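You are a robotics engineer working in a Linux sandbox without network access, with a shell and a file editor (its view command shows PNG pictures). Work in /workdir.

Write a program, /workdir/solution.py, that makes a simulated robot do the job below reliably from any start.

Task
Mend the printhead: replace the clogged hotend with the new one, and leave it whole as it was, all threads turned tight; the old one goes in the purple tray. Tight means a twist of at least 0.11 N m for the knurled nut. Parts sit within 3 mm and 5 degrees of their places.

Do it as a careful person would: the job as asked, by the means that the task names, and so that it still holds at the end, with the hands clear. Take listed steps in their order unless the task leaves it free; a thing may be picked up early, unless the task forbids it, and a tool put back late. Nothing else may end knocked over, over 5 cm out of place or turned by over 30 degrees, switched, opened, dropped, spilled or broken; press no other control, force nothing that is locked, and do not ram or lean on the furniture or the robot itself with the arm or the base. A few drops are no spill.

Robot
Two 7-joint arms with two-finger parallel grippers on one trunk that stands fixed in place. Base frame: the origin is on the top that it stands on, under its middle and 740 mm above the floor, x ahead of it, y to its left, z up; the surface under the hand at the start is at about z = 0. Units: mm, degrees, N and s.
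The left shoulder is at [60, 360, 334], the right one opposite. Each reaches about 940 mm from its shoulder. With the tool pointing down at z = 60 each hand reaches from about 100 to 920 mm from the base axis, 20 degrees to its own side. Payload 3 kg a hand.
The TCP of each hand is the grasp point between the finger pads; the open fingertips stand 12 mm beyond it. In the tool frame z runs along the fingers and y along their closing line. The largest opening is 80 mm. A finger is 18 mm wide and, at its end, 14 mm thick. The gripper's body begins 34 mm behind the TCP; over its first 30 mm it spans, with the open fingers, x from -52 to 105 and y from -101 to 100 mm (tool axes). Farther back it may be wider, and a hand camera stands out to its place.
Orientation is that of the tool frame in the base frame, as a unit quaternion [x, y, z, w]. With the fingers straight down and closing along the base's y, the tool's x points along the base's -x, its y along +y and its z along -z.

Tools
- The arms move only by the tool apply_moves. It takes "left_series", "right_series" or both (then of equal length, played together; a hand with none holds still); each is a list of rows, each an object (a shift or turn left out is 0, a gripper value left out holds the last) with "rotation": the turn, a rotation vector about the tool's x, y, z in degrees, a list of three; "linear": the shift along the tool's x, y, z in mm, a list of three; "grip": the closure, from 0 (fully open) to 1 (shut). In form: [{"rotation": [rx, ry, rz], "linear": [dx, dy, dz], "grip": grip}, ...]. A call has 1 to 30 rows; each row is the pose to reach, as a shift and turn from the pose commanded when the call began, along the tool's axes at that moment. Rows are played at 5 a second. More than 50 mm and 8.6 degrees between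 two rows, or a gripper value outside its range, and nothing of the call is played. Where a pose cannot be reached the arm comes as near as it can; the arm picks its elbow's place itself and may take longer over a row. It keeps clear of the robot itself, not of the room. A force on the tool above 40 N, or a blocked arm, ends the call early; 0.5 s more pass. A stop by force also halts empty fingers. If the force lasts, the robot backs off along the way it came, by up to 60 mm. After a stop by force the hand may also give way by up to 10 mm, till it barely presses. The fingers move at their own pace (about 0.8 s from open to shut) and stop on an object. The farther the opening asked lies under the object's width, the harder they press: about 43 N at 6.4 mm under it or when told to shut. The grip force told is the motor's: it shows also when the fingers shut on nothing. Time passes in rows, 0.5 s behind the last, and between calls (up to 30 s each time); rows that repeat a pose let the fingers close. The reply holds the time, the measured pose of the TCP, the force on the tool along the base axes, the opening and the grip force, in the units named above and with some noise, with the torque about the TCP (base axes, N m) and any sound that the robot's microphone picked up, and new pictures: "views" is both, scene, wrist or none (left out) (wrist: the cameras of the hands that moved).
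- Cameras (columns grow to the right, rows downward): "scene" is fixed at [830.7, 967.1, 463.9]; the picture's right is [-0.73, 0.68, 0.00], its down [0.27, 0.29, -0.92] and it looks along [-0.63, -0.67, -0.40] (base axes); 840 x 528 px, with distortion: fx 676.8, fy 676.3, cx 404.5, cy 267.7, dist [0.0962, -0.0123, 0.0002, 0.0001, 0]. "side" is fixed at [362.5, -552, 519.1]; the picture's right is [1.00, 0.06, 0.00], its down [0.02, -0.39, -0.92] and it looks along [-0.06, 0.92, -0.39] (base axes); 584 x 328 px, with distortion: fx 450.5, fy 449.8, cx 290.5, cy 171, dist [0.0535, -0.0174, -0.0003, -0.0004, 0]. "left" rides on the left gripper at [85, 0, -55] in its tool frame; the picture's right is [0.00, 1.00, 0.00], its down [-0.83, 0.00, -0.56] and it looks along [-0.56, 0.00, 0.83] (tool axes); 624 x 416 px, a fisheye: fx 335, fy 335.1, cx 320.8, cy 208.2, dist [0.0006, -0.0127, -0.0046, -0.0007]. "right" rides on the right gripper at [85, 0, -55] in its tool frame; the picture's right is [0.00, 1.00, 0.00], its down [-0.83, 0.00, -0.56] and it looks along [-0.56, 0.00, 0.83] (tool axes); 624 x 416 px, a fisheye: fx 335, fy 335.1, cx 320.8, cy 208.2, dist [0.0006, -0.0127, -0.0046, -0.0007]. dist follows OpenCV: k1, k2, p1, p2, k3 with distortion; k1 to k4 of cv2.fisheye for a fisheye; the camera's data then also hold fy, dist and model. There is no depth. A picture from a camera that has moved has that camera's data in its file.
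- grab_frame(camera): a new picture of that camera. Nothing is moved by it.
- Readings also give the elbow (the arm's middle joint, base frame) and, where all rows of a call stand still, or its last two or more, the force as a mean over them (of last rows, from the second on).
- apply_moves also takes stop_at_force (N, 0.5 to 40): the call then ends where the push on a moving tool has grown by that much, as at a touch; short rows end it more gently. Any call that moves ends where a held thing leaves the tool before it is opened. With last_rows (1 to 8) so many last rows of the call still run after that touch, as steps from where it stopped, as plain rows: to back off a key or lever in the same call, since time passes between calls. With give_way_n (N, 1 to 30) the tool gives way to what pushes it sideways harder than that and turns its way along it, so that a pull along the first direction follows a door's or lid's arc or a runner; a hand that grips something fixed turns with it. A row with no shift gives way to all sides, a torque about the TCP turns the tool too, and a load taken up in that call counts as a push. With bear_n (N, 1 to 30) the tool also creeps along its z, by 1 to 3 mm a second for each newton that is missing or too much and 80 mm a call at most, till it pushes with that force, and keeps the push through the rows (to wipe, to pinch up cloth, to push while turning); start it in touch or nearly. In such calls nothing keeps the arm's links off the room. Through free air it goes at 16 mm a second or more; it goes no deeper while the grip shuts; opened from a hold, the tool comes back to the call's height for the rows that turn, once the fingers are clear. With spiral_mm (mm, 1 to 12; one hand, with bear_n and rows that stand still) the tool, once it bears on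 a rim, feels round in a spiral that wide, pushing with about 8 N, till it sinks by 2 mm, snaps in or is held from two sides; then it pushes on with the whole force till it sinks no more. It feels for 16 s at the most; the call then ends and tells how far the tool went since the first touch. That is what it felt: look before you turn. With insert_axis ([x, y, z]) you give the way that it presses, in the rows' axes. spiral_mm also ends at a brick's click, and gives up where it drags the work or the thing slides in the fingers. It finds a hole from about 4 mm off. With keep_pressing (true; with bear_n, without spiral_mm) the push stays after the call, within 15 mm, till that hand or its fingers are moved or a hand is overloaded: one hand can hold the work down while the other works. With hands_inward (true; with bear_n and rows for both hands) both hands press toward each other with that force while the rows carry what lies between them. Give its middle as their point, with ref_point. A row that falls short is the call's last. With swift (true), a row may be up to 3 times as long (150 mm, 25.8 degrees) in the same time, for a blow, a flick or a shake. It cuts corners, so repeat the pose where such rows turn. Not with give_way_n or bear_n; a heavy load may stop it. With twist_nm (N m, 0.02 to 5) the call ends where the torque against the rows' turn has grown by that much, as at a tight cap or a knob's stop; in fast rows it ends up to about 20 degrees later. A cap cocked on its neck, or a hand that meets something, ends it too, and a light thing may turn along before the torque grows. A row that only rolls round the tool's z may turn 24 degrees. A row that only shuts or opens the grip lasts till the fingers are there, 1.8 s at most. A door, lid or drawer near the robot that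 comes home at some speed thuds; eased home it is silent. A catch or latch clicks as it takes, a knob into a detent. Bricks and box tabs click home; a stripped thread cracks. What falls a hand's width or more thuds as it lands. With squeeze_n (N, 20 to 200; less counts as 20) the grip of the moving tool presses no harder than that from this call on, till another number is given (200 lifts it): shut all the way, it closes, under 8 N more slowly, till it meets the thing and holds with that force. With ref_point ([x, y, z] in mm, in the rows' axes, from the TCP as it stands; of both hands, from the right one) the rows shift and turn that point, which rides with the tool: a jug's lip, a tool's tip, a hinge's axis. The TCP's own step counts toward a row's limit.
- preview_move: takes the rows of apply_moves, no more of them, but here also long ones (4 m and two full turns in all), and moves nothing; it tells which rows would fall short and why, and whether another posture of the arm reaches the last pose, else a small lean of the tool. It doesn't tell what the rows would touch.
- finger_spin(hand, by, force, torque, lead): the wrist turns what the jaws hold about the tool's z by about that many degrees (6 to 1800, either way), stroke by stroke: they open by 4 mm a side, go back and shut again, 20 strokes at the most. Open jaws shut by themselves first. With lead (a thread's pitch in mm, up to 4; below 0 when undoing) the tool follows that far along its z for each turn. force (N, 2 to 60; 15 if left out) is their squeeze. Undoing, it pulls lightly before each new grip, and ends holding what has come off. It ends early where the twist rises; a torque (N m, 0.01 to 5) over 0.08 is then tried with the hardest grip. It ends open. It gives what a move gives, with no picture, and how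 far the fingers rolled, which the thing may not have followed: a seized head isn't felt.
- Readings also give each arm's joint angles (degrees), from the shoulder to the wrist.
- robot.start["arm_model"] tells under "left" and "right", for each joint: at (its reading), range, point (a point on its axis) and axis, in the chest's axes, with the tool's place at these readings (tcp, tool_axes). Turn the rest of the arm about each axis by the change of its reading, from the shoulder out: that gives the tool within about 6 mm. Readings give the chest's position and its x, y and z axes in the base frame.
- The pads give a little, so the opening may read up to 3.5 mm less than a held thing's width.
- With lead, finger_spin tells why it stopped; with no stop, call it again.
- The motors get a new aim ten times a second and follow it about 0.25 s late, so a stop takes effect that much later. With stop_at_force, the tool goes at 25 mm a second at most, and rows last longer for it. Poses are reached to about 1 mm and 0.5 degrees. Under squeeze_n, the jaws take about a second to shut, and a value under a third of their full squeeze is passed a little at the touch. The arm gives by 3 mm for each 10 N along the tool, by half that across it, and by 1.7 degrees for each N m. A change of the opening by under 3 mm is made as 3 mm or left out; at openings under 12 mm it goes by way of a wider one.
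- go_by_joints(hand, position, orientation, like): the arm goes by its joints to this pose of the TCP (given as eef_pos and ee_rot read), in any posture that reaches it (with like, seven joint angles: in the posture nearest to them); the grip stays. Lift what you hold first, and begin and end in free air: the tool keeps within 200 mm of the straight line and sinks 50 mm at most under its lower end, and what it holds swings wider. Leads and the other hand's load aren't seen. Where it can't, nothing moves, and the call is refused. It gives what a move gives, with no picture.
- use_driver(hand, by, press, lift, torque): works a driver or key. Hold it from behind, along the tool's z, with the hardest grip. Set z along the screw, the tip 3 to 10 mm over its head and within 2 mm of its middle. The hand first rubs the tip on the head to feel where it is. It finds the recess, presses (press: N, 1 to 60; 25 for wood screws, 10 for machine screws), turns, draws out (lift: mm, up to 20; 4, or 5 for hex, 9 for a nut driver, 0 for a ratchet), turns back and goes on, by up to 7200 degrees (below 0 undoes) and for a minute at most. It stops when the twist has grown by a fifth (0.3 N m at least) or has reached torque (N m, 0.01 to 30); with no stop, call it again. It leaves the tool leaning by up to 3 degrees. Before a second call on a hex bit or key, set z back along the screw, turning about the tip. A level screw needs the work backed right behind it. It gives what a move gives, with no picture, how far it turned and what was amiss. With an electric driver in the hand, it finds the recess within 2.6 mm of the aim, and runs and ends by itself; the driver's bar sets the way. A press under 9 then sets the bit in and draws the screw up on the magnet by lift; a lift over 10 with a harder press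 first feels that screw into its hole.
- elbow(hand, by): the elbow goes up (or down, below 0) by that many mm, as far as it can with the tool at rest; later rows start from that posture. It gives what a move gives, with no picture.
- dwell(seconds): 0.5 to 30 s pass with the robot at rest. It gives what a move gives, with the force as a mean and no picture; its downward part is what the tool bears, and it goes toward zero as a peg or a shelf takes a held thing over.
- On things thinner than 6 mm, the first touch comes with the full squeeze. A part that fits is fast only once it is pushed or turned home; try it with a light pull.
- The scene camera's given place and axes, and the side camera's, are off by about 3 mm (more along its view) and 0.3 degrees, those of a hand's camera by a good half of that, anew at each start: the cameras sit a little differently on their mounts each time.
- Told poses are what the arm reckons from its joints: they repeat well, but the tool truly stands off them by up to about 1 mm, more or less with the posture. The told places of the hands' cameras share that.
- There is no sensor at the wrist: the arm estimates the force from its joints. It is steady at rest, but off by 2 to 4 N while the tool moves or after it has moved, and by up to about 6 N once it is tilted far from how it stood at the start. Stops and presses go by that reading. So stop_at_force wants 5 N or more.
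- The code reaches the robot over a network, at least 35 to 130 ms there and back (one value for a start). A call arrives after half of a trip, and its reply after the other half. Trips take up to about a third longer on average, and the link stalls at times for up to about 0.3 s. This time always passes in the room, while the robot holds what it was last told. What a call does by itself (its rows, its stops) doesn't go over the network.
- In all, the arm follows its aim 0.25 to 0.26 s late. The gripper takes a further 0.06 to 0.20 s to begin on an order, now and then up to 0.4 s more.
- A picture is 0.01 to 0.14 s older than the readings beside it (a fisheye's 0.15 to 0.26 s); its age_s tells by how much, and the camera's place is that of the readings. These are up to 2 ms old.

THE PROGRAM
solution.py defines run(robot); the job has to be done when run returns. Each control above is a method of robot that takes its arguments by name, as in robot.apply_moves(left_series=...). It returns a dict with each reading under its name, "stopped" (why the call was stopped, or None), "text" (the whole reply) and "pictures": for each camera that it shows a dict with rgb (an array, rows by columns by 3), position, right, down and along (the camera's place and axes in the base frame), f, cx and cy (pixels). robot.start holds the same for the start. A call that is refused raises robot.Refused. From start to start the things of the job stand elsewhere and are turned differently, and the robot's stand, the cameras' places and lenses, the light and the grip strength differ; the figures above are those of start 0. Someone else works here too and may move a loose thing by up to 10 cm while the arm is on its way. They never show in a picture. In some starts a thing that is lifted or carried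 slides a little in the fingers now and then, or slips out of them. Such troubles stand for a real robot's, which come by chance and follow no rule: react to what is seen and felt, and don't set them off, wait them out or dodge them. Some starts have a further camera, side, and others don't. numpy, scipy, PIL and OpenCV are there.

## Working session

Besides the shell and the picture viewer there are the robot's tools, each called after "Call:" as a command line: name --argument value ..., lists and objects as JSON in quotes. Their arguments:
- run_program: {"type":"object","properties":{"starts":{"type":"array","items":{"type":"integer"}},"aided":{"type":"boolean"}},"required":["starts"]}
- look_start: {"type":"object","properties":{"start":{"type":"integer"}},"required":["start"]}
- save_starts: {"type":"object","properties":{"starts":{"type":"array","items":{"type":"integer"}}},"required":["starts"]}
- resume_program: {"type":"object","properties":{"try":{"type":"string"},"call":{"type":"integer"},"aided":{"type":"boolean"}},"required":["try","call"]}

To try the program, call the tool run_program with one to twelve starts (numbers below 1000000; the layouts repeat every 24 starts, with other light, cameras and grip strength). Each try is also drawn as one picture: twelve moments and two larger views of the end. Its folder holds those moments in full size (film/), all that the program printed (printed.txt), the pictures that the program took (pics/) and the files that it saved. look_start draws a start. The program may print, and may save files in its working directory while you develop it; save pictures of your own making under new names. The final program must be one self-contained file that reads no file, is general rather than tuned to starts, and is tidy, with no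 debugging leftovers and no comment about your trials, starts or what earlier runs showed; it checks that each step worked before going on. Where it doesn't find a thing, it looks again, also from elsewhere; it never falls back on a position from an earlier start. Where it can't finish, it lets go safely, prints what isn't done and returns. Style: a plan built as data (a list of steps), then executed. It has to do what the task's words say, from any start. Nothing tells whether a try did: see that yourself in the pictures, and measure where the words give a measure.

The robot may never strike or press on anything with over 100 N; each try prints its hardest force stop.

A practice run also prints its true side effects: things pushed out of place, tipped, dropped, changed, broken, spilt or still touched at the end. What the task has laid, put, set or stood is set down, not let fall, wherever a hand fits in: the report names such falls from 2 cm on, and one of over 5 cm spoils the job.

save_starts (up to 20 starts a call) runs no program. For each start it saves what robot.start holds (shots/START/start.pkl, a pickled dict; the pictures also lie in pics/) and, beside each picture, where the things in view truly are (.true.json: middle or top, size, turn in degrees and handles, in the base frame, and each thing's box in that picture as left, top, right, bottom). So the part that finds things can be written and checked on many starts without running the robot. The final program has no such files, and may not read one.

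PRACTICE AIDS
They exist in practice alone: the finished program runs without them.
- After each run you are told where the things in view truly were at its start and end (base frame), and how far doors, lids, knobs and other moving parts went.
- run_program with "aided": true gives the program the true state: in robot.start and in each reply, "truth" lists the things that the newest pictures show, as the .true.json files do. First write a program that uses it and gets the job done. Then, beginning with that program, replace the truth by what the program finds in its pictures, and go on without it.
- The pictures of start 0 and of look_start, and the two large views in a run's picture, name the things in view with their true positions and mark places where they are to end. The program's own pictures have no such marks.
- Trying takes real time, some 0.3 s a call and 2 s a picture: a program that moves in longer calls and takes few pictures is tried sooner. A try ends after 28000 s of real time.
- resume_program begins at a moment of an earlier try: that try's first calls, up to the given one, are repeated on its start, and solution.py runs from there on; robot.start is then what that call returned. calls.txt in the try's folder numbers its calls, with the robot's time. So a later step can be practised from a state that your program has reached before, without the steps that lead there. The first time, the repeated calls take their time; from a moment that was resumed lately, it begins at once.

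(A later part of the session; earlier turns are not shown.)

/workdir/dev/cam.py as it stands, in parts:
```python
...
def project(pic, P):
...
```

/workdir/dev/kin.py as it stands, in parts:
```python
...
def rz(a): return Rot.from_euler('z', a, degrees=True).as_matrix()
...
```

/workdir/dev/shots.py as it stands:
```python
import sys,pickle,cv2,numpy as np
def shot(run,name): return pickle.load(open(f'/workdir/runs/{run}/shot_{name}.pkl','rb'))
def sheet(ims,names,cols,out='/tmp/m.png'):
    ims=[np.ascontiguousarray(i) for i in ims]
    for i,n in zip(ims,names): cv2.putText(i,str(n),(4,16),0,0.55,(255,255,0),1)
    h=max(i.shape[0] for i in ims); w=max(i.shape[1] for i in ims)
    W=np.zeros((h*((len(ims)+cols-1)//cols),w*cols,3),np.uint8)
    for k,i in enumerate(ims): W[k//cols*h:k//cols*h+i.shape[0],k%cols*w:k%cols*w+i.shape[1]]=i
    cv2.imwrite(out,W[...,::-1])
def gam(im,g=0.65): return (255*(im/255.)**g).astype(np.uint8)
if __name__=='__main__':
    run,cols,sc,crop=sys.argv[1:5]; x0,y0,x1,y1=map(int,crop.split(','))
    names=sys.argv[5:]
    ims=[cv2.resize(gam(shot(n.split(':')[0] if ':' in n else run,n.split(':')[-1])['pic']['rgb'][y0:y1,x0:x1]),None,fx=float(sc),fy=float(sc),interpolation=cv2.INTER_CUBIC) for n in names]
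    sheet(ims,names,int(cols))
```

```bash
cd /workdir; cat > dev/lg.py <<'E'
import sys,re
for f in sys.argv[1:]:
    print('==',f); out=''
    for l in open(f):
        l=l.rstrip()
        if l.startswith('        '): out+=' |'+re.sub(r'\s+',' ',l)
        else:
            if out: print(out[:330])
            out=re.sub(r'\s+',' ',re.sub(r'F \[[^]]*\] M \[[^]]*\] w \S+ \S+','',l))
            out=re.sub(r'\[ ?-?\d+\.\d* +-?\d+\.\d* +-?\d+\.\d* ?\]','',out,1).replace('hand out of reach, approached as far as the arm can','OOR')
    print(out[:330])
E
python3 dev/lg.py runs/008_start1/log.txt runs/008_start49/log.txt
```

```text
== runs/008_start1/log.txt
 0.0 0s start  q [24, 18, 4, 105, -2, 57, 30] | like [-30, -19, 0, 152, 0, 47, 0]
 2.5 7s joints  q [-29, -19, -1, 152, 0, 47, 0] | err [-0.21 0.4 0.2 ] [-0.11 -0.03 -0.02]
 6.6 11s naive  q [-86, -93, 83, 174, 83, 93, -50] left OOR: row 5 (row 5: joint 4 at its end (1 is at the shoulder); short by 9.0 mm and 0.0 degrees) | err [32.47 18.3 25. ] [-0.08 -0.14 -0.02]
 7.5 3s naive  q [-87, -99, 85, 174, 86, 99, -50] left OOR: row 1 (row 1: joint 2, 4 at its end (1 is at the shoulder); short by 29.0 mm and 0.0 degrees) | err [31.87 18.2 47.9 ] [ 0.08 0.14 -0. ]
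 9.1 3s roll -100  q [-86, -95, 84, 174, 85, 96, 50] | moved [ 0.4 0.3 -0.2] tilt [-0.001 -0.002]
 11.6 6s roll 200  q [-86, -95, 84, 174, 84, 96, -150] | moved [ 0.1 -0.6 0. ] tilt [-0.007 0. ]
 13.2 4s roll -100  q [-87, -95, 84, 174, 85, 96, -50] | moved [-0.4 0.1 0.7] tilt [ 0.001 -0.004]
 14.0 3s go  q [-87, -99, 85, 174, 86, 99, -51] left OOR: row 1 (row 1: joint 2, 4 at its end (1 is at the shoulder); short by 32.0 mm and 0.0 degrees) | err [31.97 18.1 91.5 ] [0.22 0.06 0.09]
 14.8 2s go  q [-87, -99, 85, 174, 86, 99, -51] left OOR: row 1 (row 1: joint 2, 4 at its end (1 is at the shoulder); short by 21.0 mm and 0.0 degrees) | err [31.87 18.1 22.3 ] [0.22 0.06 0.09] | like [-30, -16, 0, 158, 0, 38, 0]
 18.1 7s joints  q [-30, -16, 0, 158, 0, 38, 0] | err [-0.29 0.1 -0.2 ] [0.08 0.14 0.09] | like [61, 13, -101, 160, -150, -26, 42]
 22.3 10s flip  q [60, 15, -102, 160, -147, -27, 38] | err [-0.33 -0.3 0.1 ] [-0.03 0.16 0.05]
 23.2 2s go  q [43, 13, -85, 160, -144, -23, 34] | err [ 0.57 0.2 -0.2 ] [ 0.06 -0.32 0.05]
 24.8 4s roll 100  q [41, 10, -80, 159, -151, -22, -57] | moved [-0.1 -0.2 0.4] tilt [-0.004 -0.002]
 26.4 4s roll -100  q [48, 20, -93, 163, -129, -27, 18] | moved [-0.3 0.4 -0.5] tilt [ 0.002 -0.001]
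 27.9 2s roll -72  q [47, 21, -92, 163, -128, -27, 89] | moved [ 0.3 -0.8 0.2] tilt [-0.002 -0.004]
 30.8 7s roll 260  q [26, 6, -62, 158, -164, -21, -128] | moved [0.1 0.1 0.3] tilt [ 0.001 -0.006]
 33.7 7s roll -260  q [48, 25, -94, 165, -122, -30, 82] | moved [ 0. 0.4 -0.6] tilt [ 0. -0.002]
 38.5 10s stroke  q [49, 25, -94, 165, -122, -30, 82]
 43.2 9s stroke  q [49, 24, -95, 165, -122, -30, 82] | like [61, 13, -101, 160, -150, -26, 42]
 45.0 5s flip  q [61, 13, -101, 159, -150, -26, 42] | err [-0.13 0.3 0.4 ] [ 0.09 -0.07 0.21]
 47.0 3s go  q [8, 15, -55, 164, -123, -14, 9] | err [-0.03 -0.3 -0.9 ] [ 0.25 -0.04 0.05]
 49.3 4s go  q [64, 14, -105, 160, -148, -27, 40] | err [ 0.47 -0.1 0. ] [-0.16 -0.03 -0.2 ]
 50.1 2s go  q [68, 13, -117, 164, -150, -25, 33] | err [-0.77 -0.15 -0.1 ] [-0.32 -0.06 -0.11]
 51.1 2s go  q [50, 17, -86, 157, -141, -27, 39] | err [ 0.25 0.15 -0.1 ] [0.17 0.44 0.21]
 52.2 2s go  q [60, 14, -102, 160, -147, -27, 38] | err [-0.23 -0.2 0.9 ] [ 0.12 -0.23 -0.36] | like [-42, 14, -1, 150, 1, 17, -114]
 56.6 9s normal  q [-43, 14, 0, 150, 0, 17, -114] | err [-0.03 0.2 0.3 ] [-0.07 -0.09 -0.11] | like [61, 13, -101, 160, -150, -26, 42]
 61.0 9s flip  q [60, 15, -101, 160, -146, -27, 38] | err [ 0.27 -0.3 -0.3 ] [ 0.16 0.03 -0.04]
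 63.0 4s go  q [-25, 30, -45, 145, -120, -25, -13] | err [ 0.51 -0. 0. ] [-0.2 -0.28 0.21]
 64.0 3s go  q [-32, 32, -38, 145, -114, -20, -20] | err [-0.69 0.3 0.3 ] [0.36 0.31 0.05]
 65.9 3s go  q [61, 12, -101, 159, -152, -26, 45] | err [ 0.47 0.1 -0.5 ] [-0.07 -0.09 -0.36] | like [98, 4, -138, 174, -164, -9, -26]
REFUSED it found no way there; nothing moved
 66.8 2s go  q [51, 10, -94, 164, -147, -19, 37] left OOR: row 1 (row 1: the arm would meet the robot's body; short by 5.0 mm and 0.0 degrees) | err [64.15 37.2 88.1 ] [-0.41 0.01 0.16]
 67.7 1s go  q [52, 10, -94, 164, -147, -19, 37] left OOR: row 1 (row 1: the arm would meet the robot's body; short by 38.0 mm and 0.0 degrees) | err [64.05 37.1 20.4 ] [ 0.09 -0.07 -0. ] | like [-158, 4, 138, 174, 164, -9, -154]
REFUSED it found no way there; nothing moved
 68.6 2s go  q [52, 10, -94, 164, -147, -19, 37] left OOR: row 1 (row 1: the arm would meet the robot's body; short by 38.0 mm and 0.0 degrees) | err [64.05 37.1 88.4 ] [0. 0. 0.]
 69.4 3s go  q [52, 10, -94, 164, -147, -19, 37] left OOR: row 1 (row 1: the arm would meet the robot's body; short by 38.0 mm and 0.0 degrees) | err [64.05 37.1 20.4 ] [0. 0. 0.]
== runs/008_start49/log.txt
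 0.0 0s start  q [28, 3, 5, 111, 0, 67, 33] | like [-30, -19, 0, 152, 0, 47, 0]
 2.6 6s joints  q [-29, -19, -1, 152, 0, 47, 0] | err [-0.21 0.2 0.3 ] [ 0.14 -0.08 -0.02]
 4.9 4s naive  q [15, -32, -62, 174, -54, 35, 35] | err [-0.29 -0.8 -0.3 ] [ 0.03 -0.11 0.09]
 5.7 1s naive  q [17, -27, -65, 174, -55, 31, 36] left OOR: row 1 (row 1: the arm would meet the robot's body; short by 12.0 mm and 0.0 degrees) | err [ 0.21 0.6 12.8 ] [ 0.11 0.03 -0. ]
 7.3 5s roll -100  q [15, -25, -61, 174, -51, 28, 119] left OOR: row 5 (row 5: joint 4, 7 at its end (1 is at the shoulder); short by 1.0 mm and 14.0 degrees) | moved [ 0.8 0.3 -0.4] tilt [-0.001 -0.002]
 9.7 6s roll 200  q [19, -27, -66, 173, -54, 31, -79] | moved [ 0.4 0.6 -0.7] tilt [-0.008 -0. ]
 11.3 4s roll -100  q [14, -25, -61, 174, -50, 28, 19] | moved [-0.4 0.1 0.3] tilt [-0.002 -0. ]
 12.3 3s go  q [26, -11, -70, 174, -45, 14, 24] left OOR: row 2 (row 2: the arm would meet the robot's body; short by 24.0 mm and 6.0 degrees) | err [ 0.81 0.8 24.1 ] [0.16 0.28 6.23]
 13.3 2s go  q [16, -33, -63, 174, -56, 36, 37] | err [-0.19 0.1 0.5 ] [-0.52 -0.26 -0.13] | like [-30, -16, 0, 158, 0, 38, 0]
 15.8 6s joints  q [-29, -16, -1, 158, -1, 38, 1] | err [-0.09 0. 0.1 ] [-0.22 -0.06 -0.27] | like [30, 15, -68, 148, -151, -29, 46]
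 20.1 10s flip  q [31, 16, -70, 148, -149, -30, 44] | err [-0.39 -0.2 0.2 ] [-0.07 -0.09 0.05]
 20.9 3s go  q [23, 18, -63, 149, -143, -27, 37] | err [-0.29 -0.2 -0.5 ] [0.16 0.03 0.05]
 22.4 3s roll 100  q [8, 13, -44, 147, -158, -25, -46] | moved [0.4 0.3 0.4] tilt [0. 0.]
 24.0 4s roll -100  q [30, 23, -72, 151, -134, -30, 27] | moved [-0.2 0. 0.2] tilt [-0.002 -0.003]
 25.2 3s roll -62  q [32, 24, -74, 152, -130, -31, 86] | moved [ 0.4 0.3 -0.6] tilt [0. 0.]
 28.0 6s roll 260  q [-1, 12, -33, 146, -165, -24, -135] | moved [ 0.1 -0.5 0.4] tilt [-0.003 0.003]
 30.8 6s roll -260  q [34, 27, -77, 153, -126, -33, 82] | moved [-0.6 0.8 -0.7] tilt [ 0.002 -0. ]
 35.4 10s stroke  q [34, 27, -77, 153, -126, -33, 83]
 40.0 10s stroke  q [34, 27, -77, 152, -126, -33, 83] | like [30, 15, -68, 148, -151, -29, 46]
 41.6 5s flip  q [32, 16, -70, 148, -149, -30, 44] | err [0.11 0. 0.3 ] [0.07 0.09 0.37]
 43.6 3s go  q [6, 22, -48, 151, -129, -22, 22] | err [-0.49 -0.6 -0.5 ] [ 0.19 -0.13 -0.36]
 45.8 5s go  q [34, 15, -73, 148, -149, -30, 44] | err [0.31 0.6 0. ] [-0.38 -0.15 0.05]
 46.7 3s go  q [34, 12, -78, 152, -154, -27, 43] | err [-0.54 -0.85 0.1 ] [-0.03 0.16 0.05]
 47.8 2s go  q [29, 21, -65, 145, -142, -32, 42] | err [0.89 0.35 0.1 ] [ 0.16 0.03 -0.04]
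 48.6 1s go  q [32, 16, -72, 149, -147, -30, 42] | err [-0.59 0.3 0. ] [ 0.03 -0.16 0.05] | like [-42, 14, -1, 150, 1, 17, -114]
 53.0 7s normal  q [-44, 14, 1, 150, 0, 16, -114] | err [-0.13 0.4 -0.4 ] [-0.25 0.04 0.05] | like [30, 15, -68, 148, -151, -29, 46]
 57.5 9s flip  q [31, 15, -70, 148, -150, -30, 44] | err [0.31 0.5 0.2 ] [-0.09 0.07 0.21]
 59.3 3s go  q [-21, 36, -43, 133, -127, -30, 2] | err [-1.55 -1.2 -0.9 ] [-0.16 -0.03 -0.11]
 60.0 3s go  q [-25, 39, -39, 131, -123, -28, -1] | err [1.05 0.3 0.5 ] [ 0.19 -0.13 0.05]
 61.7 4s go  q [30, 16, -69, 148, -149, -30, 44] | err [-0.59 0.3 -0.9 ] [ 0.09 -0.07 -0.11] | like [41, 6, -84, 169, -151, -12, -42]
REFUSED it found no way there; nothing moved
 63.5 4s go  q [-26, 11, -24, 167, -124, -5, 4] left OOR: row 4 (row 4: the arm would meet the robot's body; short by 14.0 mm and 0.0 degrees) | err [28.71 16.3 32.3 ] [ 0.09 -0.07 0.16]
 64.2 2s go  q [-26, 11, -24, 167, -124, -5, 4] left OOR: row 1 (row 1: the arm would meet the robot's body; short by 24.0 mm and 0.0 degrees) | err [ 28.91 16.4 -35.6 ] [0. 0. 0.] | like [-101, 6, 84, 169, 151, -12, -138]
REFUSED it found no way there; nothing moved
 65.1 3s go  q [-26, 11, -24, 167, -124, -5, 4] left OOR: row 1 (row 1: the arm would meet the robot's body; short by 23.0 mm and 0.0 degrees) | err [28.91 16.4 32.4 ] [0. 0. 0.]
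 65.8 2s go  q [-26, 11, -24, 167, -124, -5, 4] left OOR: row 1 (row 1: the arm would meet the robot's body; short by 24.0 mm and 0.0 degrees) | err [ 28.91 16.4 -35.6 ] [0. 0. 0.]/workdir/dev/lg.py:10: DeprecationWarning: 'count' is passed as positional argument
  out=re.sub(r'\[ ?-?\d+\.\d* +-?\d+\.\d* +-?\d+\.\d* ?\]','',out,1).replace('hand out of reach, approached as far as the arm can','OOR')
```

```bash
cd /workdir; sed -i "s/,'',out,1)/,'',out,count=1)/" dev/lg.py; python3 dev/lg.py runs/008_start25/log.txt runs/008_start73/log.txt | sed -E 's/\(1 is at the shoulder\)//; s/\] \[ ?-?0\.[0-9]* +-?0\.[0-9]* +-?0\.[0-9]* ?\]/]/' | cut -c1-200
```

```text
== runs/008_start25/log.txt
 0.0 0s start  q [29, 13, 4, 102, -1, 65, 33] | like [-30, -19, 0, 152, 0, 47, 0]
 2.5 4s joints  q [-29, -19, -1, 152, 0, 47, 0] | err [-0.71 0.6 0.1 ]
 7.0 8s naive  q [-86, -97, 89, 174, 90, 97, -50] left OOR: row 5 (row 5: joint 2, 4 at its end ; short by 11.0 mm and 0.0 degrees) | err [8.29 3.5 6.3 ]
 7.8 2s naive  q [-86, -93, 90, 174, 90, 93, -50] left OOR: row 1 (row 1: joint 4 at its end ; short by 26.0 mm and 0.0 degrees) | err [ 7.39 3.3 24.7 ]
 9.4 3s roll -100  q [-86, -84, 88, 174, 87, 84, 51] | moved [ 0.7 0.7 -0.1] tilt [-0.003 -0.003]
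 11.7 6s roll 200  q [-86, -84, 88, 174, 87, 85, -150] | moved [ 0.1 -0.7 -0.6] tilt [-0.005 -0.004]
 13.3 4s roll -100  q [-86, -84, 88, 174, 87, 84, -49] | moved [-0.2 0.9 0.1] tilt [-0.004 -0.001]
 14.3 3s go  q [-92, -65, 103, 172, 99, 64, -54] | err [-0.61 -0.7 0.3 ]
 15.1 2s go  q [-90, -60, 95, 174, 91, 59, -52] left OOR: row 1 (row 1: joint 4 at its end ; short by 12.0 mm and 0.0 degrees) | err [ 0.89 0.4 -46.9 ] | like [-30, -16, 0, 158, 0, 38, 0]
 18.6 8s joints  q [-30, -16, -1, 158, 0, 37, 0] | err [ 0.21 -0.1 0. ] | like [-104, 13, 83, 154, 150, -28, -44]
 22.8 9s flip  q [-104, 14, 84, 154, 148, -28, -42] | err [ 0.09 -0.3 -0.1 ]
 23.6 2s go  q [-93, 16, 74, 155, 143, -25, -35] | err [0.19 0.1 0.4 ]
 25.1 4s roll 100  q [-100, 23, 84, 158, 128, -29, -119] | moved [-0.4 -0.1 -0.8] tilt [0.004 0.001]
 26.7 3s roll -100  q [-79, 10, 57, 153, 156, -23, -51] | moved [0.4 0.5 0.7] tilt [-0.001 0.007]
 28.5 3s roll -140  q [-67, 9, 42, 152, 165, -22, 80] | moved [-0.3 0.4 -0.3] tilt [-0.001 -0.001]
 31.3 6s roll 260  q [-102, 27, 86, 159, 121, -33, -132] | moved [ 0.3 -0.5 0. ] tilt [0.002 0.004]
 34.0 7s roll -260  q [-67, 8, 42, 152, 164, -22, 80] | moved [-0.2 0.5 0. ] tilt [-0.001 0.004]
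 38.6 11s stroke  q [-67, 8, 42, 152, 164, -22, 81]
 43.4 11s stroke  q [-67, 9, 42, 152, 165, -22, 79] | like [-104, 13, 83, 154, 150, -28, -44]
 47.0 6s flip  q [-104, 15, 84, 154, 148, -28, -42] | err [-0.31 0.3 -0.4 ]
 49.0 4s go  q [-68, 18, 52, 158, 126, -18, -15] | err [ 0.19 -0.2 0.4 ]
 51.0 3s go  q [-108, 13, 87, 154, 150, -28, -44] | err [ 0.19 -0.3 -0.6 ]
 51.7 2s go  q [-123, 15, 97, 159, 147, -27, -45] | err [ 0.04 -0.05 0.7 ]
 52.7 2s go  q [-86, 18, 72, 151, 142, -29, -30] | err [-0.23 -0.15 -1. ]
 53.6 3s go  q [-106, 15, 86, 154, 148, -28, -42] | err [0.29 1.1 0.5 ] | like [-42, 14, -1, 150, 1, 17, 86]
 57.8 9s normal  q [-40, 14, -3, 150, 3, 16, 85] | err [0.27 0.2 0.4 ] | like [-104, 13, 83, 154, 150, -28, -44]
 62.0 10s flip  q [-104, 15, 84, 154, 148, -28, -41] | err [ 0.29 0. -0.2 ]
 63.7 4s go  q [-91, 34, 46, 139, 122, -28, -46] | err [-0.37 0.5 0.2 ]
 64.5 3s go  q [-85, 36, 40, 139, 118, -25, -41] | err [ 0.13 -0. 0.3 ]
 66.1 3s go  q [-101, 11, 80, 154, 153, -27, -47] | err [-0.21 -1. -0.9 ] | like [69, 6, -115, 173, -150, -10, -46]
REFUSED it found no way there; nothing moved
 67.1 2s go  q [-77, 10, 62, 164, 139, -14, -26] left OOR: row 2 (row 2: the arm would meet the robot's body; short by 7.0 mm and 0.0 degrees) | err [52.26 29.3 61.4 ]
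 67.9 1s go  q [-77, 10, 62, 164, 139, -14, -26] left OOR: row 1 (row 1: the arm would meet the robot's body; short by 30.0 mm and 0.0 degrees) | err [52.36 29.4 -6.2 ] | like [-129, 6, 115, 173, 150,
REFUSED it found no way there; nothing moved
 68.7 2s go  q [-77, 10, 62, 164, 139, -14, -26] left OOR: row 1 (row 1: the arm would meet the robot's body; short by 29.0 mm and 0.0 degrees) | err [52.26 29.4 61.8 ]
 69.5 2s go  q [-77, 10, 62, 164, 139, -14, -26] left OOR: row 1 (row 1: the arm would meet the robot's body; short by 30.0 mm and 0.0 degrees) | err [52.36 29.4 -6.2 ]
== runs/008_start73/log.txt
 0.0 0s start  q [21, 8, 8, 110, -1, 62, 29] | like [-30, -19, 0, 152, 0, 47, 0]
 3.0 5s joints  q [-29, -19, -1, 152, 0, 47, 0] | err [ 0.49 -0.6 -0.2 ]
 4.6 4s naive  q [-29, -16, -1, 173, -1, 23, 1] | err [-0.14 -0.5 0.7 ]
 6.2 4s naive  q [-29, -9, -2, 173, 0, 16, 0] | err [-0.34 1. -0.5 ]
 7.9 6s roll -100  q [-43, -9, 15, 173, 9, 16, 95] | moved [-0.1 -0.3 -0.2] tilt [ 0. -0.]
 10.3 6s roll 200  q [-12, -9, -22, 173, -11, 16, -93] | moved [ 0.6 -0.2 0.5] tilt [ 0.001 -0.006]
 11.9 4s roll -100  q [-27, -9, -4, 173, -2, 16, 2] | moved [-0.1 0.3 -0.3] tilt [ 0.001 -0.002]
 12.9 3s go  q [-26, 4, -3, 171, 4, 5, -4] | err [-0.44 0.1 0.2 ]
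 13.9 2s go  q [-29, -16, -1, 174, -2, 22, 1] | err [-0.54 -1.1 -0.4 ] | like [-30, -16, 0, 158, 0, 38, 0]
 15.1 3s joints  q [-28, -16, -2, 158, -1, 38, 1] | err [ 0.11 0. -0.4 ] | like [-82, 18, 61, 144, 150, -31, -46]
 19.4 9s flip  q [-83, 17, 61, 144, 149, -31, -46] | err [-0.74 0.2 -0.2 ]
 20.2 2s go  q [-77, 21, 56, 144, 144, -30, -40] | err [ 0.06 -0.2 -0.4 ]
 21.8 3s roll 100  q [-86, 26, 67, 146, 133, -33, -128] | moved [ 0. -0.2 0.4] tilt [-0.004 -0.001]
 23.4 3s roll -100  q [-66, 16, 42, 143, 155, -27, -52] | moved [0.2 0.7 0.9] tilt [-0.002 0.001]
 25.2 4s roll -142  q [-53, 15, 27, 142, 165, -26, 79] | moved [-0.2 -0.2 -0.6] tilt [-0.004 -0.004]
 28.0 6s roll 260  q [-86, 26, 67, 146, 133, -33, -147] | moved [ 0.1 -0.4 -0.3] tilt [-0.004 -0.002]
 31.0 6s roll -260  q [-53, 14, 27, 142, 165, -26, 79] | moved [-0.1 0.3 0.2] tilt [ 0. -0.003]
 35.7 11s stroke  q [-53, 15, 27, 142, 165, -26, 79]
 40.3 10s stroke  q [-54, 15, 28, 141, 165, -26, 79] | like [-82, 18, 61, 144, 150, -31, -46]
 44.1 8s flip  q [-84, 18, 63, 144, 148, -32, -45] | err [-0.34 0. 0. ]
 46.1 4s go  q [-64, 25, 45, 146, 132, -24, -27] | err [0.26 0. 0.4 ]
 48.1 4s go  q [-85, 18, 64, 144, 149, -32, -45] | err [-0.24 0. -0.6 ]
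 48.9 2s go  q [-94, 15, 68, 148, 151, -29, -52] | err [-0.09 -0.35 -0.3 ]
 49.9 2s go  q [-72, 22, 56, 140, 145, -33, -38] | err [0.24 0.25 0.1 ]
 50.7 1s go  q [-83, 17, 61, 144, 150, -31, -46] | err [-0.74 0.5 -0.2 ] | like [-42, 14, -1, 150, 1, 17, 86]
 54.9 9s normal  q [-39, 14, -4, 150, 3, 16, 84] | err [-0.13 -0. 0.5 ] | like [-82, 18, 61, 144, 150, -31, -46]
 59.2 8s flip  q [-83, 18, 61, 144, 149, -31, -45] | err [-0.64 0. -0.2 ]
 61.0 3s go  q [-83, 39, 41, 126, 130, -33, -54] | err [-0.3 0.4 -0.5]
 61.8 3s go  q [-80, 41, 37, 126, 127, -30, -51] | err [ 1. -0.6 0.1]
 63.6 4s go  q [-82, 17, 60, 144, 150, -31, -46] | err [-0.14 0.2 0. ] | like [22, 8, -63, 164, -150, -14, -40]
 71.6 13s near  q [18, 7, -58, 164, -154, -14, -36] | err [-0.44 0.5 0.1 ]
 73.5 4s go  q [-55, 19, 6, 164, -138, 3, -61] | err [ 0.16 -0.4 0.2 ]
 75.6 4s go  q [20, 7, -61, 164, -151, -14, -40] | err [-0.14 -0.3 -0.2 ] | like [-82, 8, 63, 164, 150, -14, -140]
REFUSED it found no way there; nothing moved
 77.5 3s go  q [-54, 19, 6, 163, -139, 3, -60] | err [-0.54 0.8 0. ]
 79.6 5s go  q [19, 7, -61, 164, -152, -14, -39] | err [-0.04 -0.2 0.2 ]
```

View /workdir/runs/008_start1/film.png

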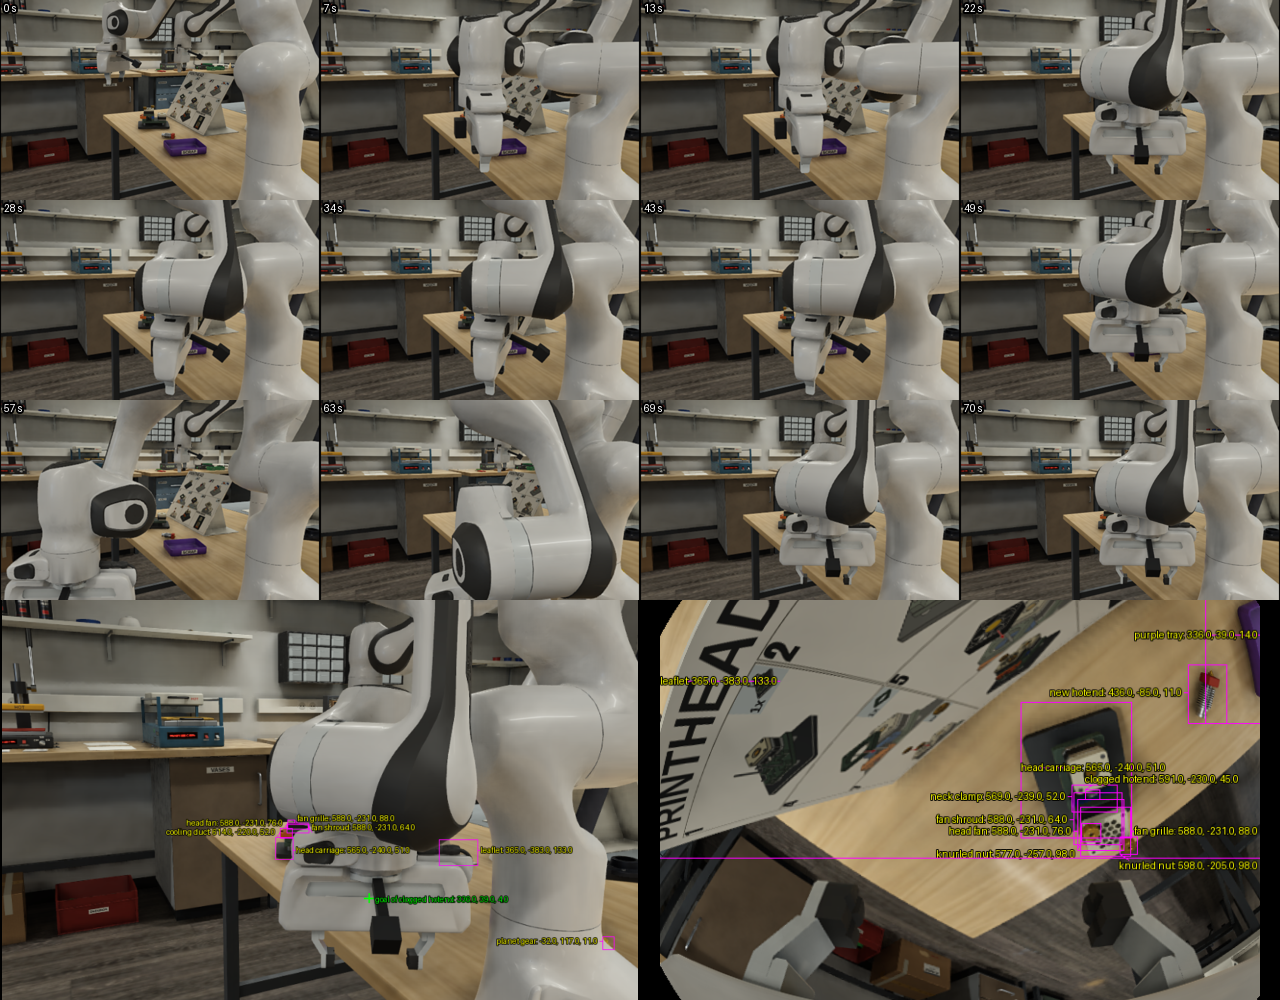

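```bash
cd /workdir; python3 - <<'E'
import sys; sys.path.insert(0,'dev')
from shots import *
L=[('006_start4','hot2',(220,100,520,290)),('006_start28','hot2',(220,100,520,290)),('006_start4','hot0',(200,80,440,300)),('006_start4','hot1',(210,130,430,320)),('006_start4','probe',(130,60,510,400)),('006_start4','clamp_parked',(400,0,624,360))]
ims=[]
for r,n,(x0,y0,x1,y1) in L:
    im=gam(shot(r,n)['pic']['rgb'][y0:y1,x0:x1]); s=min(900/im.shape[1],620/im.shape[0])
    ims.append(cv2.resize(im,None,fx=s,fy=s,interpolation=cv2.INTER_CUBIC))
sheet(ims,[l[1] for l in L],2)
E
```

```text
(no output)
```

View /tmp/m.png

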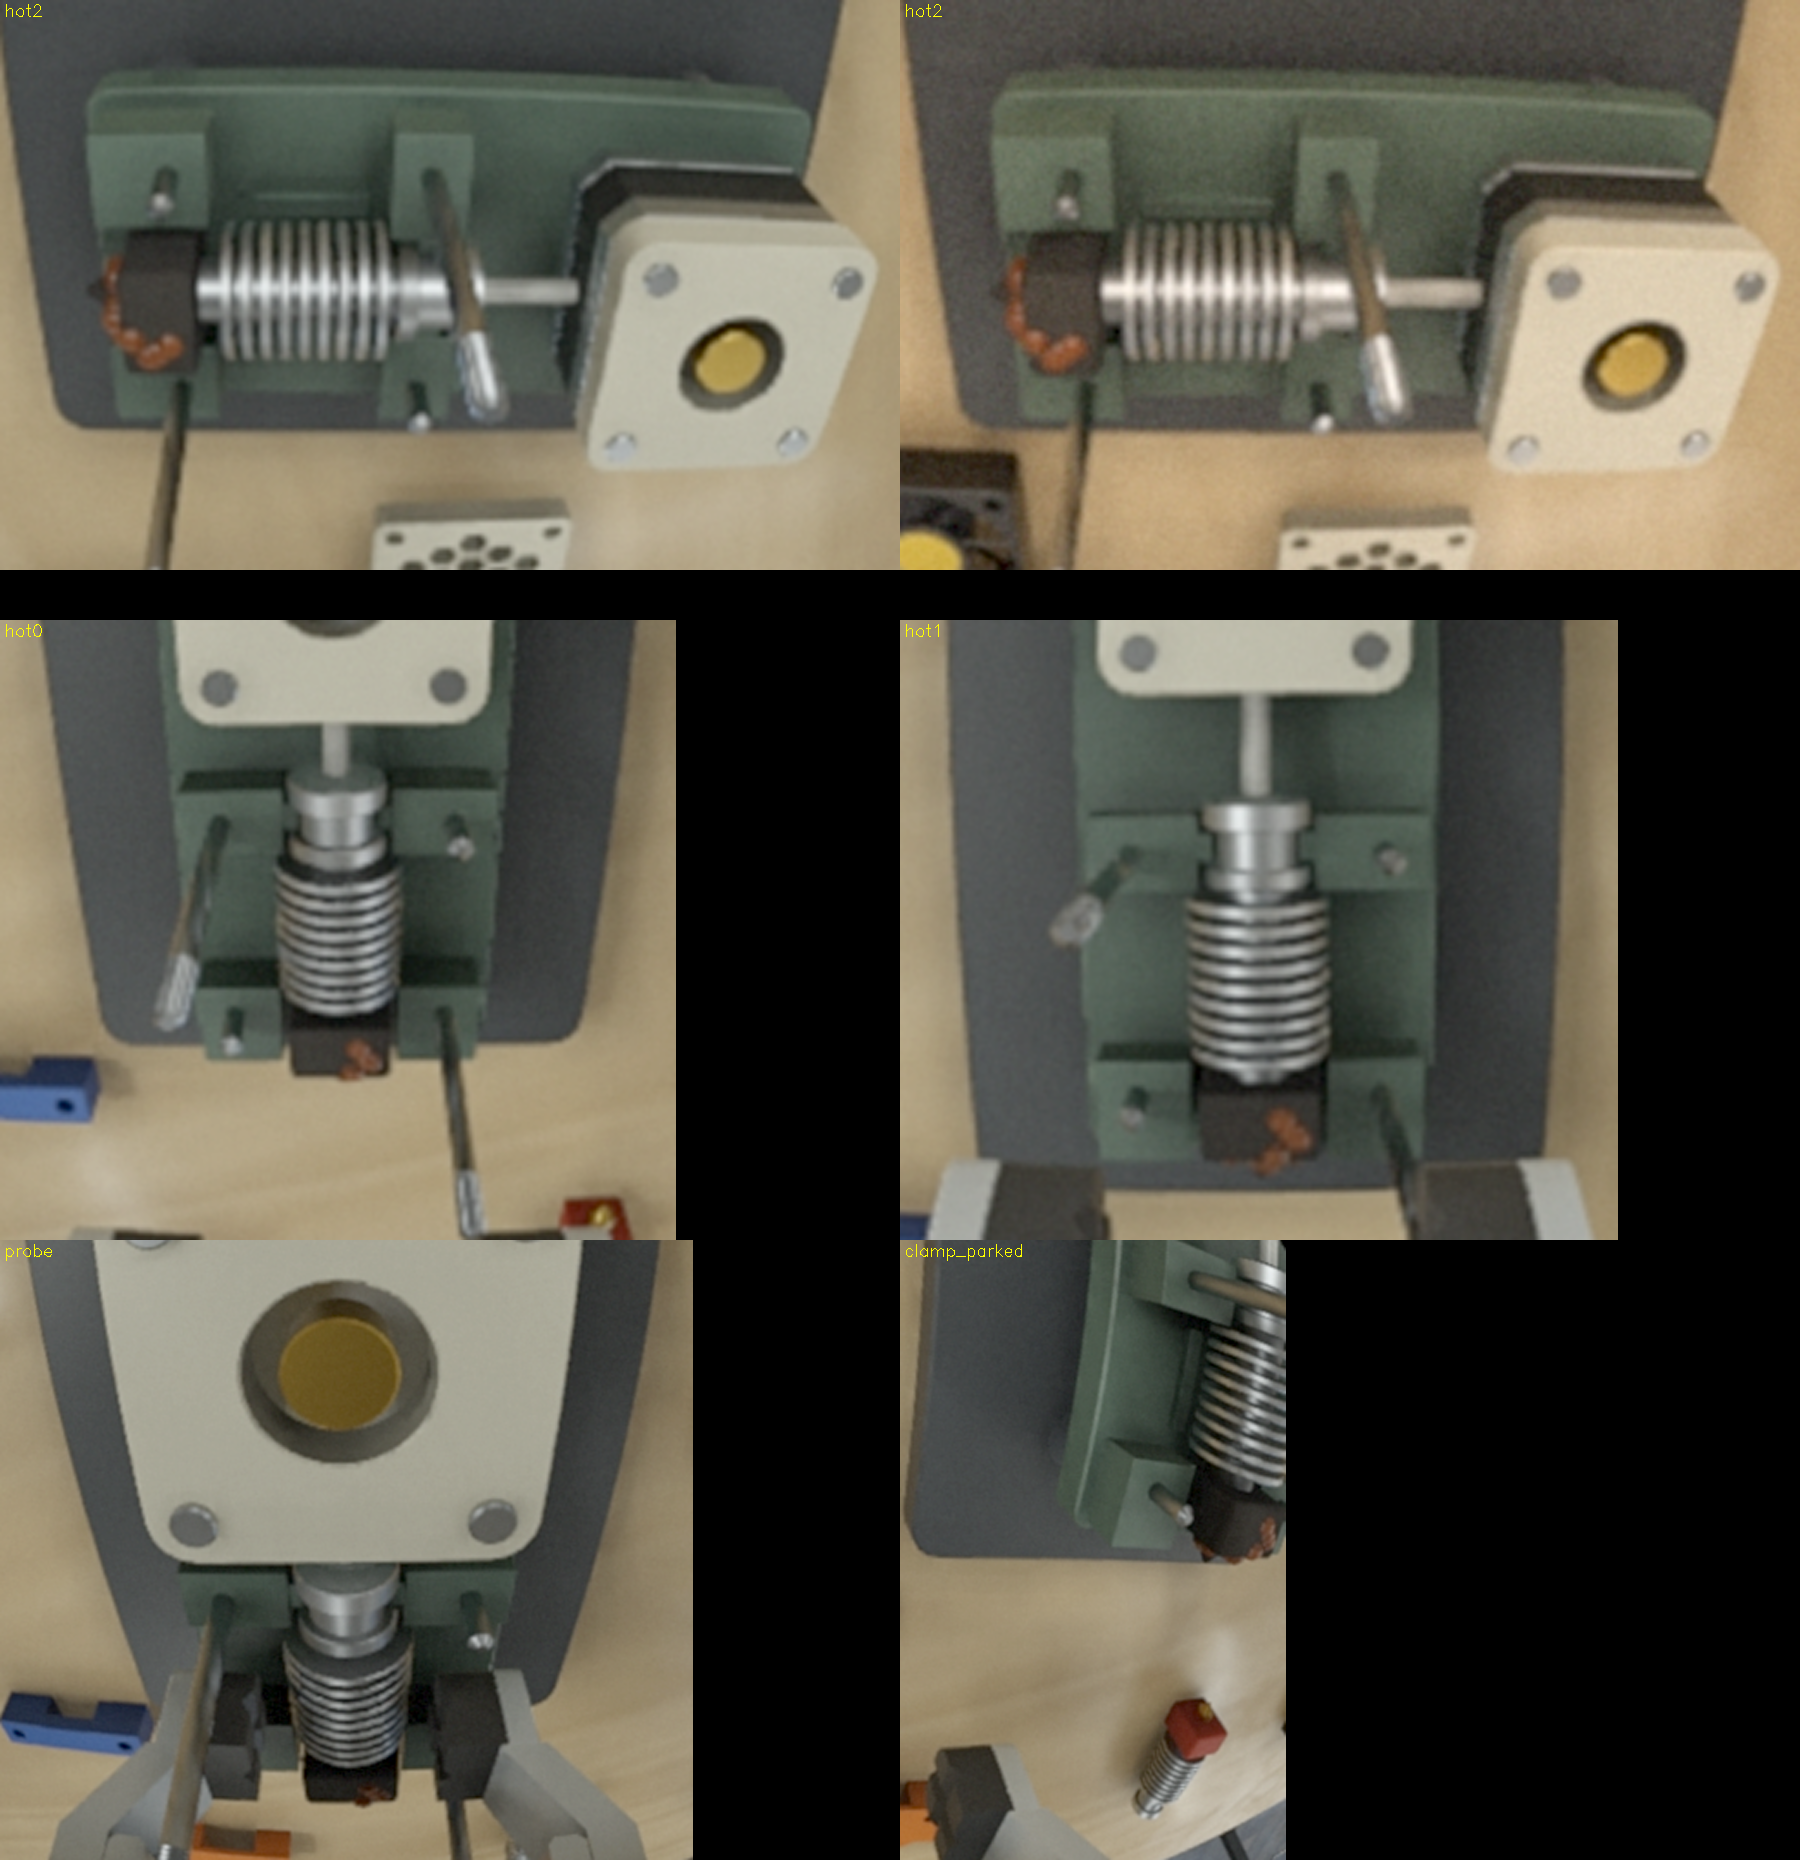

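```bash
cd /workdir; ls runs/008_start1/film; tail -12 runs/006_start4/calls.txt | cut -c1-150; tail -12 runs/006_start4/log.txt | cut -c1-420; python3 - <<'E'
import sys,glob; sys.path.insert(0,'dev')
from shots import *
F=sorted(glob.glob('runs/008_start1/film/*'))
ims=[]
for k in (1,3,4,8,9,11):
    im=cv2.imread(F[k])[...,::-1]; h,w=im.shape[:2]
    x0={1:.3,3:.45,4:.4,8:0,9:.25,11:.4}[k]
    im=im[int(h*.45):,int(w*x0):int(w*(x0+.42))]
    ims.append(cv2.resize(gam(im),(620,int(620*im.shape[0]/im.shape[1])),interpolation=cv2.INTER_CUBIC))
sheet(ims,range(6),3)
E
```

```text
00_0s.png
01_7s.png
02_13s.png
03_22s.png
04_28s.png
05_34s.png
06_43s.png
07_49s.png
08_57s.png
09_63s.png
10_69s.png
11_70s.png
129 235.0 s grab_frame
130 236.7 s apply_moves
131 236.8 s grab_frame
132 238.2 s apply_moves
133 238.3 s grab_frame
134 241.3 s apply_moves
135 241.4 s grab_frame
136 244.2 s apply_moves
137 245.2 s apply_moves
138 247.4 s apply_moves
139 247.6 s grab_frame
140 248.6 s apply_moves
        err [-0.43  0.25 -0.6 ] [-0.04  0.16 -0.48]
        snap hot2
 244.2    7s go         [ 573.3 -362.3  125. ] F [-0.8 -1.1 -0.7] M [0.04, -0.1, -0.15] w 30.4 0.2 q [-78, 66, 81, 128, -75, 69, 19] hardest press of base, trunk or arm so far: 37 N stops so far: 3, the hardest at 40 N
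        err [ 0.17 -0.45  0.  ] [-0.16  0.2   0.65]
 245.2    3s go         [ 573.1 -361.    71.5] F [-0.9 -0.3 -0.7] M [0.11, -0.16, 0.06] w 30.4 0.0 q [-75, 68, 74, 127, -81, 65, 21] hardest press of base, trunk or arm so far: 37 N stops so far: 3, the hardest at 40 N
        err [-0.03  0.85 -0.5 ] [ 0.    0.   -0.25]
 247.4    6s go         [ 573.3 -362.    60.4] F [-0.6 -0.6  0. ] M [0.22, 0.1, 0.17] w 30.4 0.0 q [-74, 68, 73, 127, -82, 64, 21] hardest press of base, trunk or arm so far: 37 N stops so far: 3, the hardest at 40 N stopped in row 8 (right hand): the force on the tool changed by as much as was asked; the commanded pose now lies on the row's line, as far along as the tool got
        err [ 0.17 -0.15  8.4 ] [-0.08 -0.14 -0.11]
        snap probe
[('head carriage', [552.0, -373.0, 51.0], 117.0, 0), ('new hotend', [669.0, -227.0, 11.0], -63.0, 0), ('neck clamp', [680.0, -410.0, 7.0], 117.0, 0), ('cooling duct', [747.0, -332.0, 7.0], 112.0, 0), ('fan shroud', [544.0, -143.0, 12.0], 126.0, 16), ('head fan', [601.0, -130.0, 8.0], 117.0, 0), ('fan grille', [480.0, -279.0, 4.0], 119.0, 0), ('knurled nut', [546.0, -175.0, 6.0], -16.0, 0), ('knurled nut', [499.0, -20
 248.6    6s go         [ 573.3 -362.   125.6] F [-0.2 -1.1 -2. ] M [0.18, 0.04, -0.14] w 30.4 0.1 q [-78, 65, 81, 129, -75, 68, 19] hardest press of base, trunk or arm so far: 37 N stops so far: 3, the hardest at 40 N
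        err [ 0.17 -0.15  0.6 ] [0.11 0.03 0.11]
```

View /tmp/m.png

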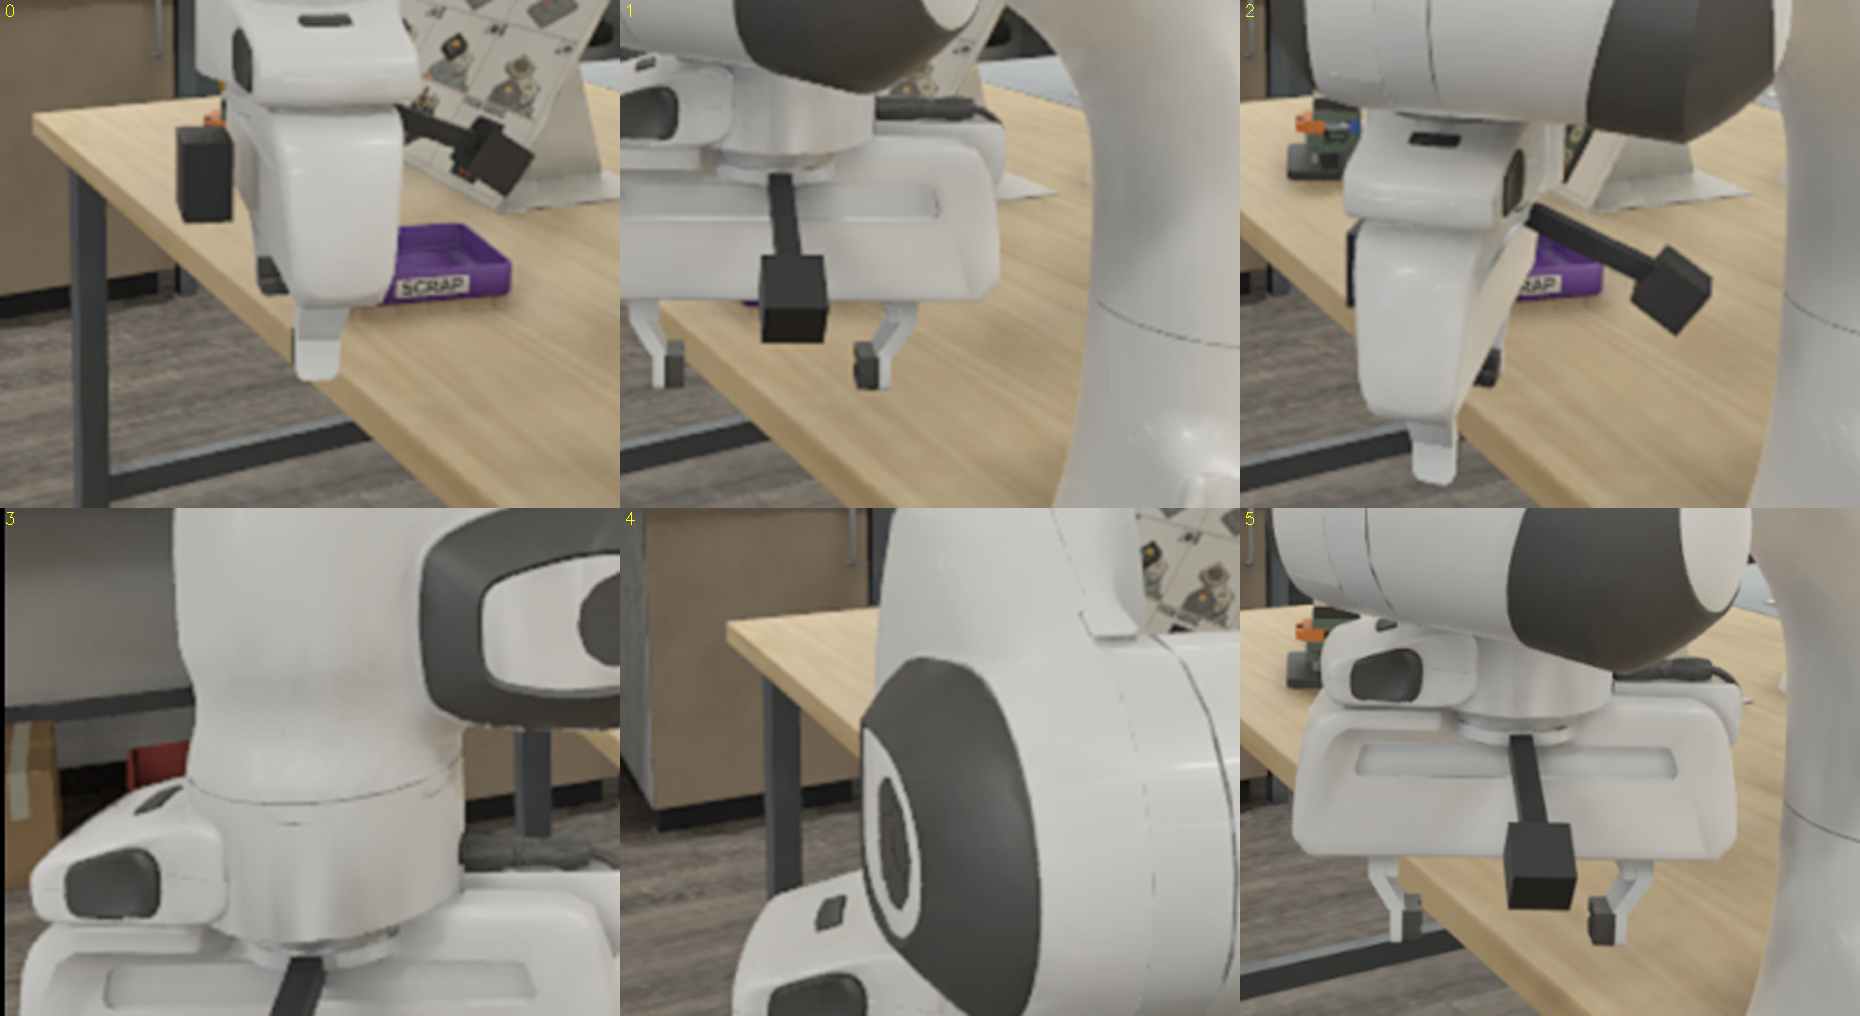

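```bash
cd /workdir; cat > dev/rect.py <<'E'
import sys; sys.path.insert(0,'/workdir/dev')
from shots import *
from cam import project
from kin import rz
OFF = {'head carriage': 24, 'neck clamp': 20, 'cooling duct': -29, 'fan shroud': 0, 'head fan': 0, 'fan grille': 0, 'clogged hotend': -3.5, 'new hotend': -3.5}
def tpose(s,name):
    c=[t for t in s['truth'] if t['name']==name][0]; H=rz(c['yaw']); O=np.array(c['centre'])-H@[0,OFF.get(name,0),0]; O[2]=0
    return O,H
def rect(pic,O,H,z,x0,x1,y0,y1,sc=10,grid=10,g=.6):
    X,Y=np.meshgrid(np.arange(x0,x1,1/sc),np.arange(y1,y0,-1/sc))
    uv=project(pic,np.stack([X,Y,X*0+z],-1)@H.T+O).astype(np.float32)
    im=gam(cv2.remap(pic['rgb'],uv[...,0],uv[...,1],cv2.INTER_CUBIC),g)
    for x in range(int(np.ceil(x0/grid))*grid,int(x1)+1,grid):
        for y in range(int(np.ceil(y0/grid))*grid,int(y1)+1,grid):
            cv2.drawMarker(im,(int((x-x0)*sc),int((y1-y)*sc)),(255,0,255) if (x,y)!=(0,0) else (255,0,0),cv2.MARKER_CROSS,7,1)
    return im
E
python3 - <<'E'
import sys; sys.path.insert(0,'/workdir/dev')
from rect import *
ims=[];names=[]
for n,part,z,box in [('grille_top','head carriage',92,(-30,30,-30,30)),('fan_top','head carriage',84,(-30,30,-30,30)),('shroud_top2','head carriage',69,(-30,30,-30,30)),('hot0','head carriage',72,(-30,30,35,95)),('hot2','head carriage',72,(-30,30,35,95)),('h1','head carriage',104,(-30,30,-30,30)),('duct_parked','cooling duct',14,(-30,30,-55,5)),('duct_top2','head carriage',59,(-30,30,-50,10)),('clamp_parked','neck clamp',14,(-30,30,-10,50))]:
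    s=shot('006_start4',n); O,H=tpose(s,part); ims.append(rect(s['pic'],O,H,z,*box)); names.append(f'{n} z{z} {box}')
sheet(ims,names,3)
E
```

```text
(no output)
```

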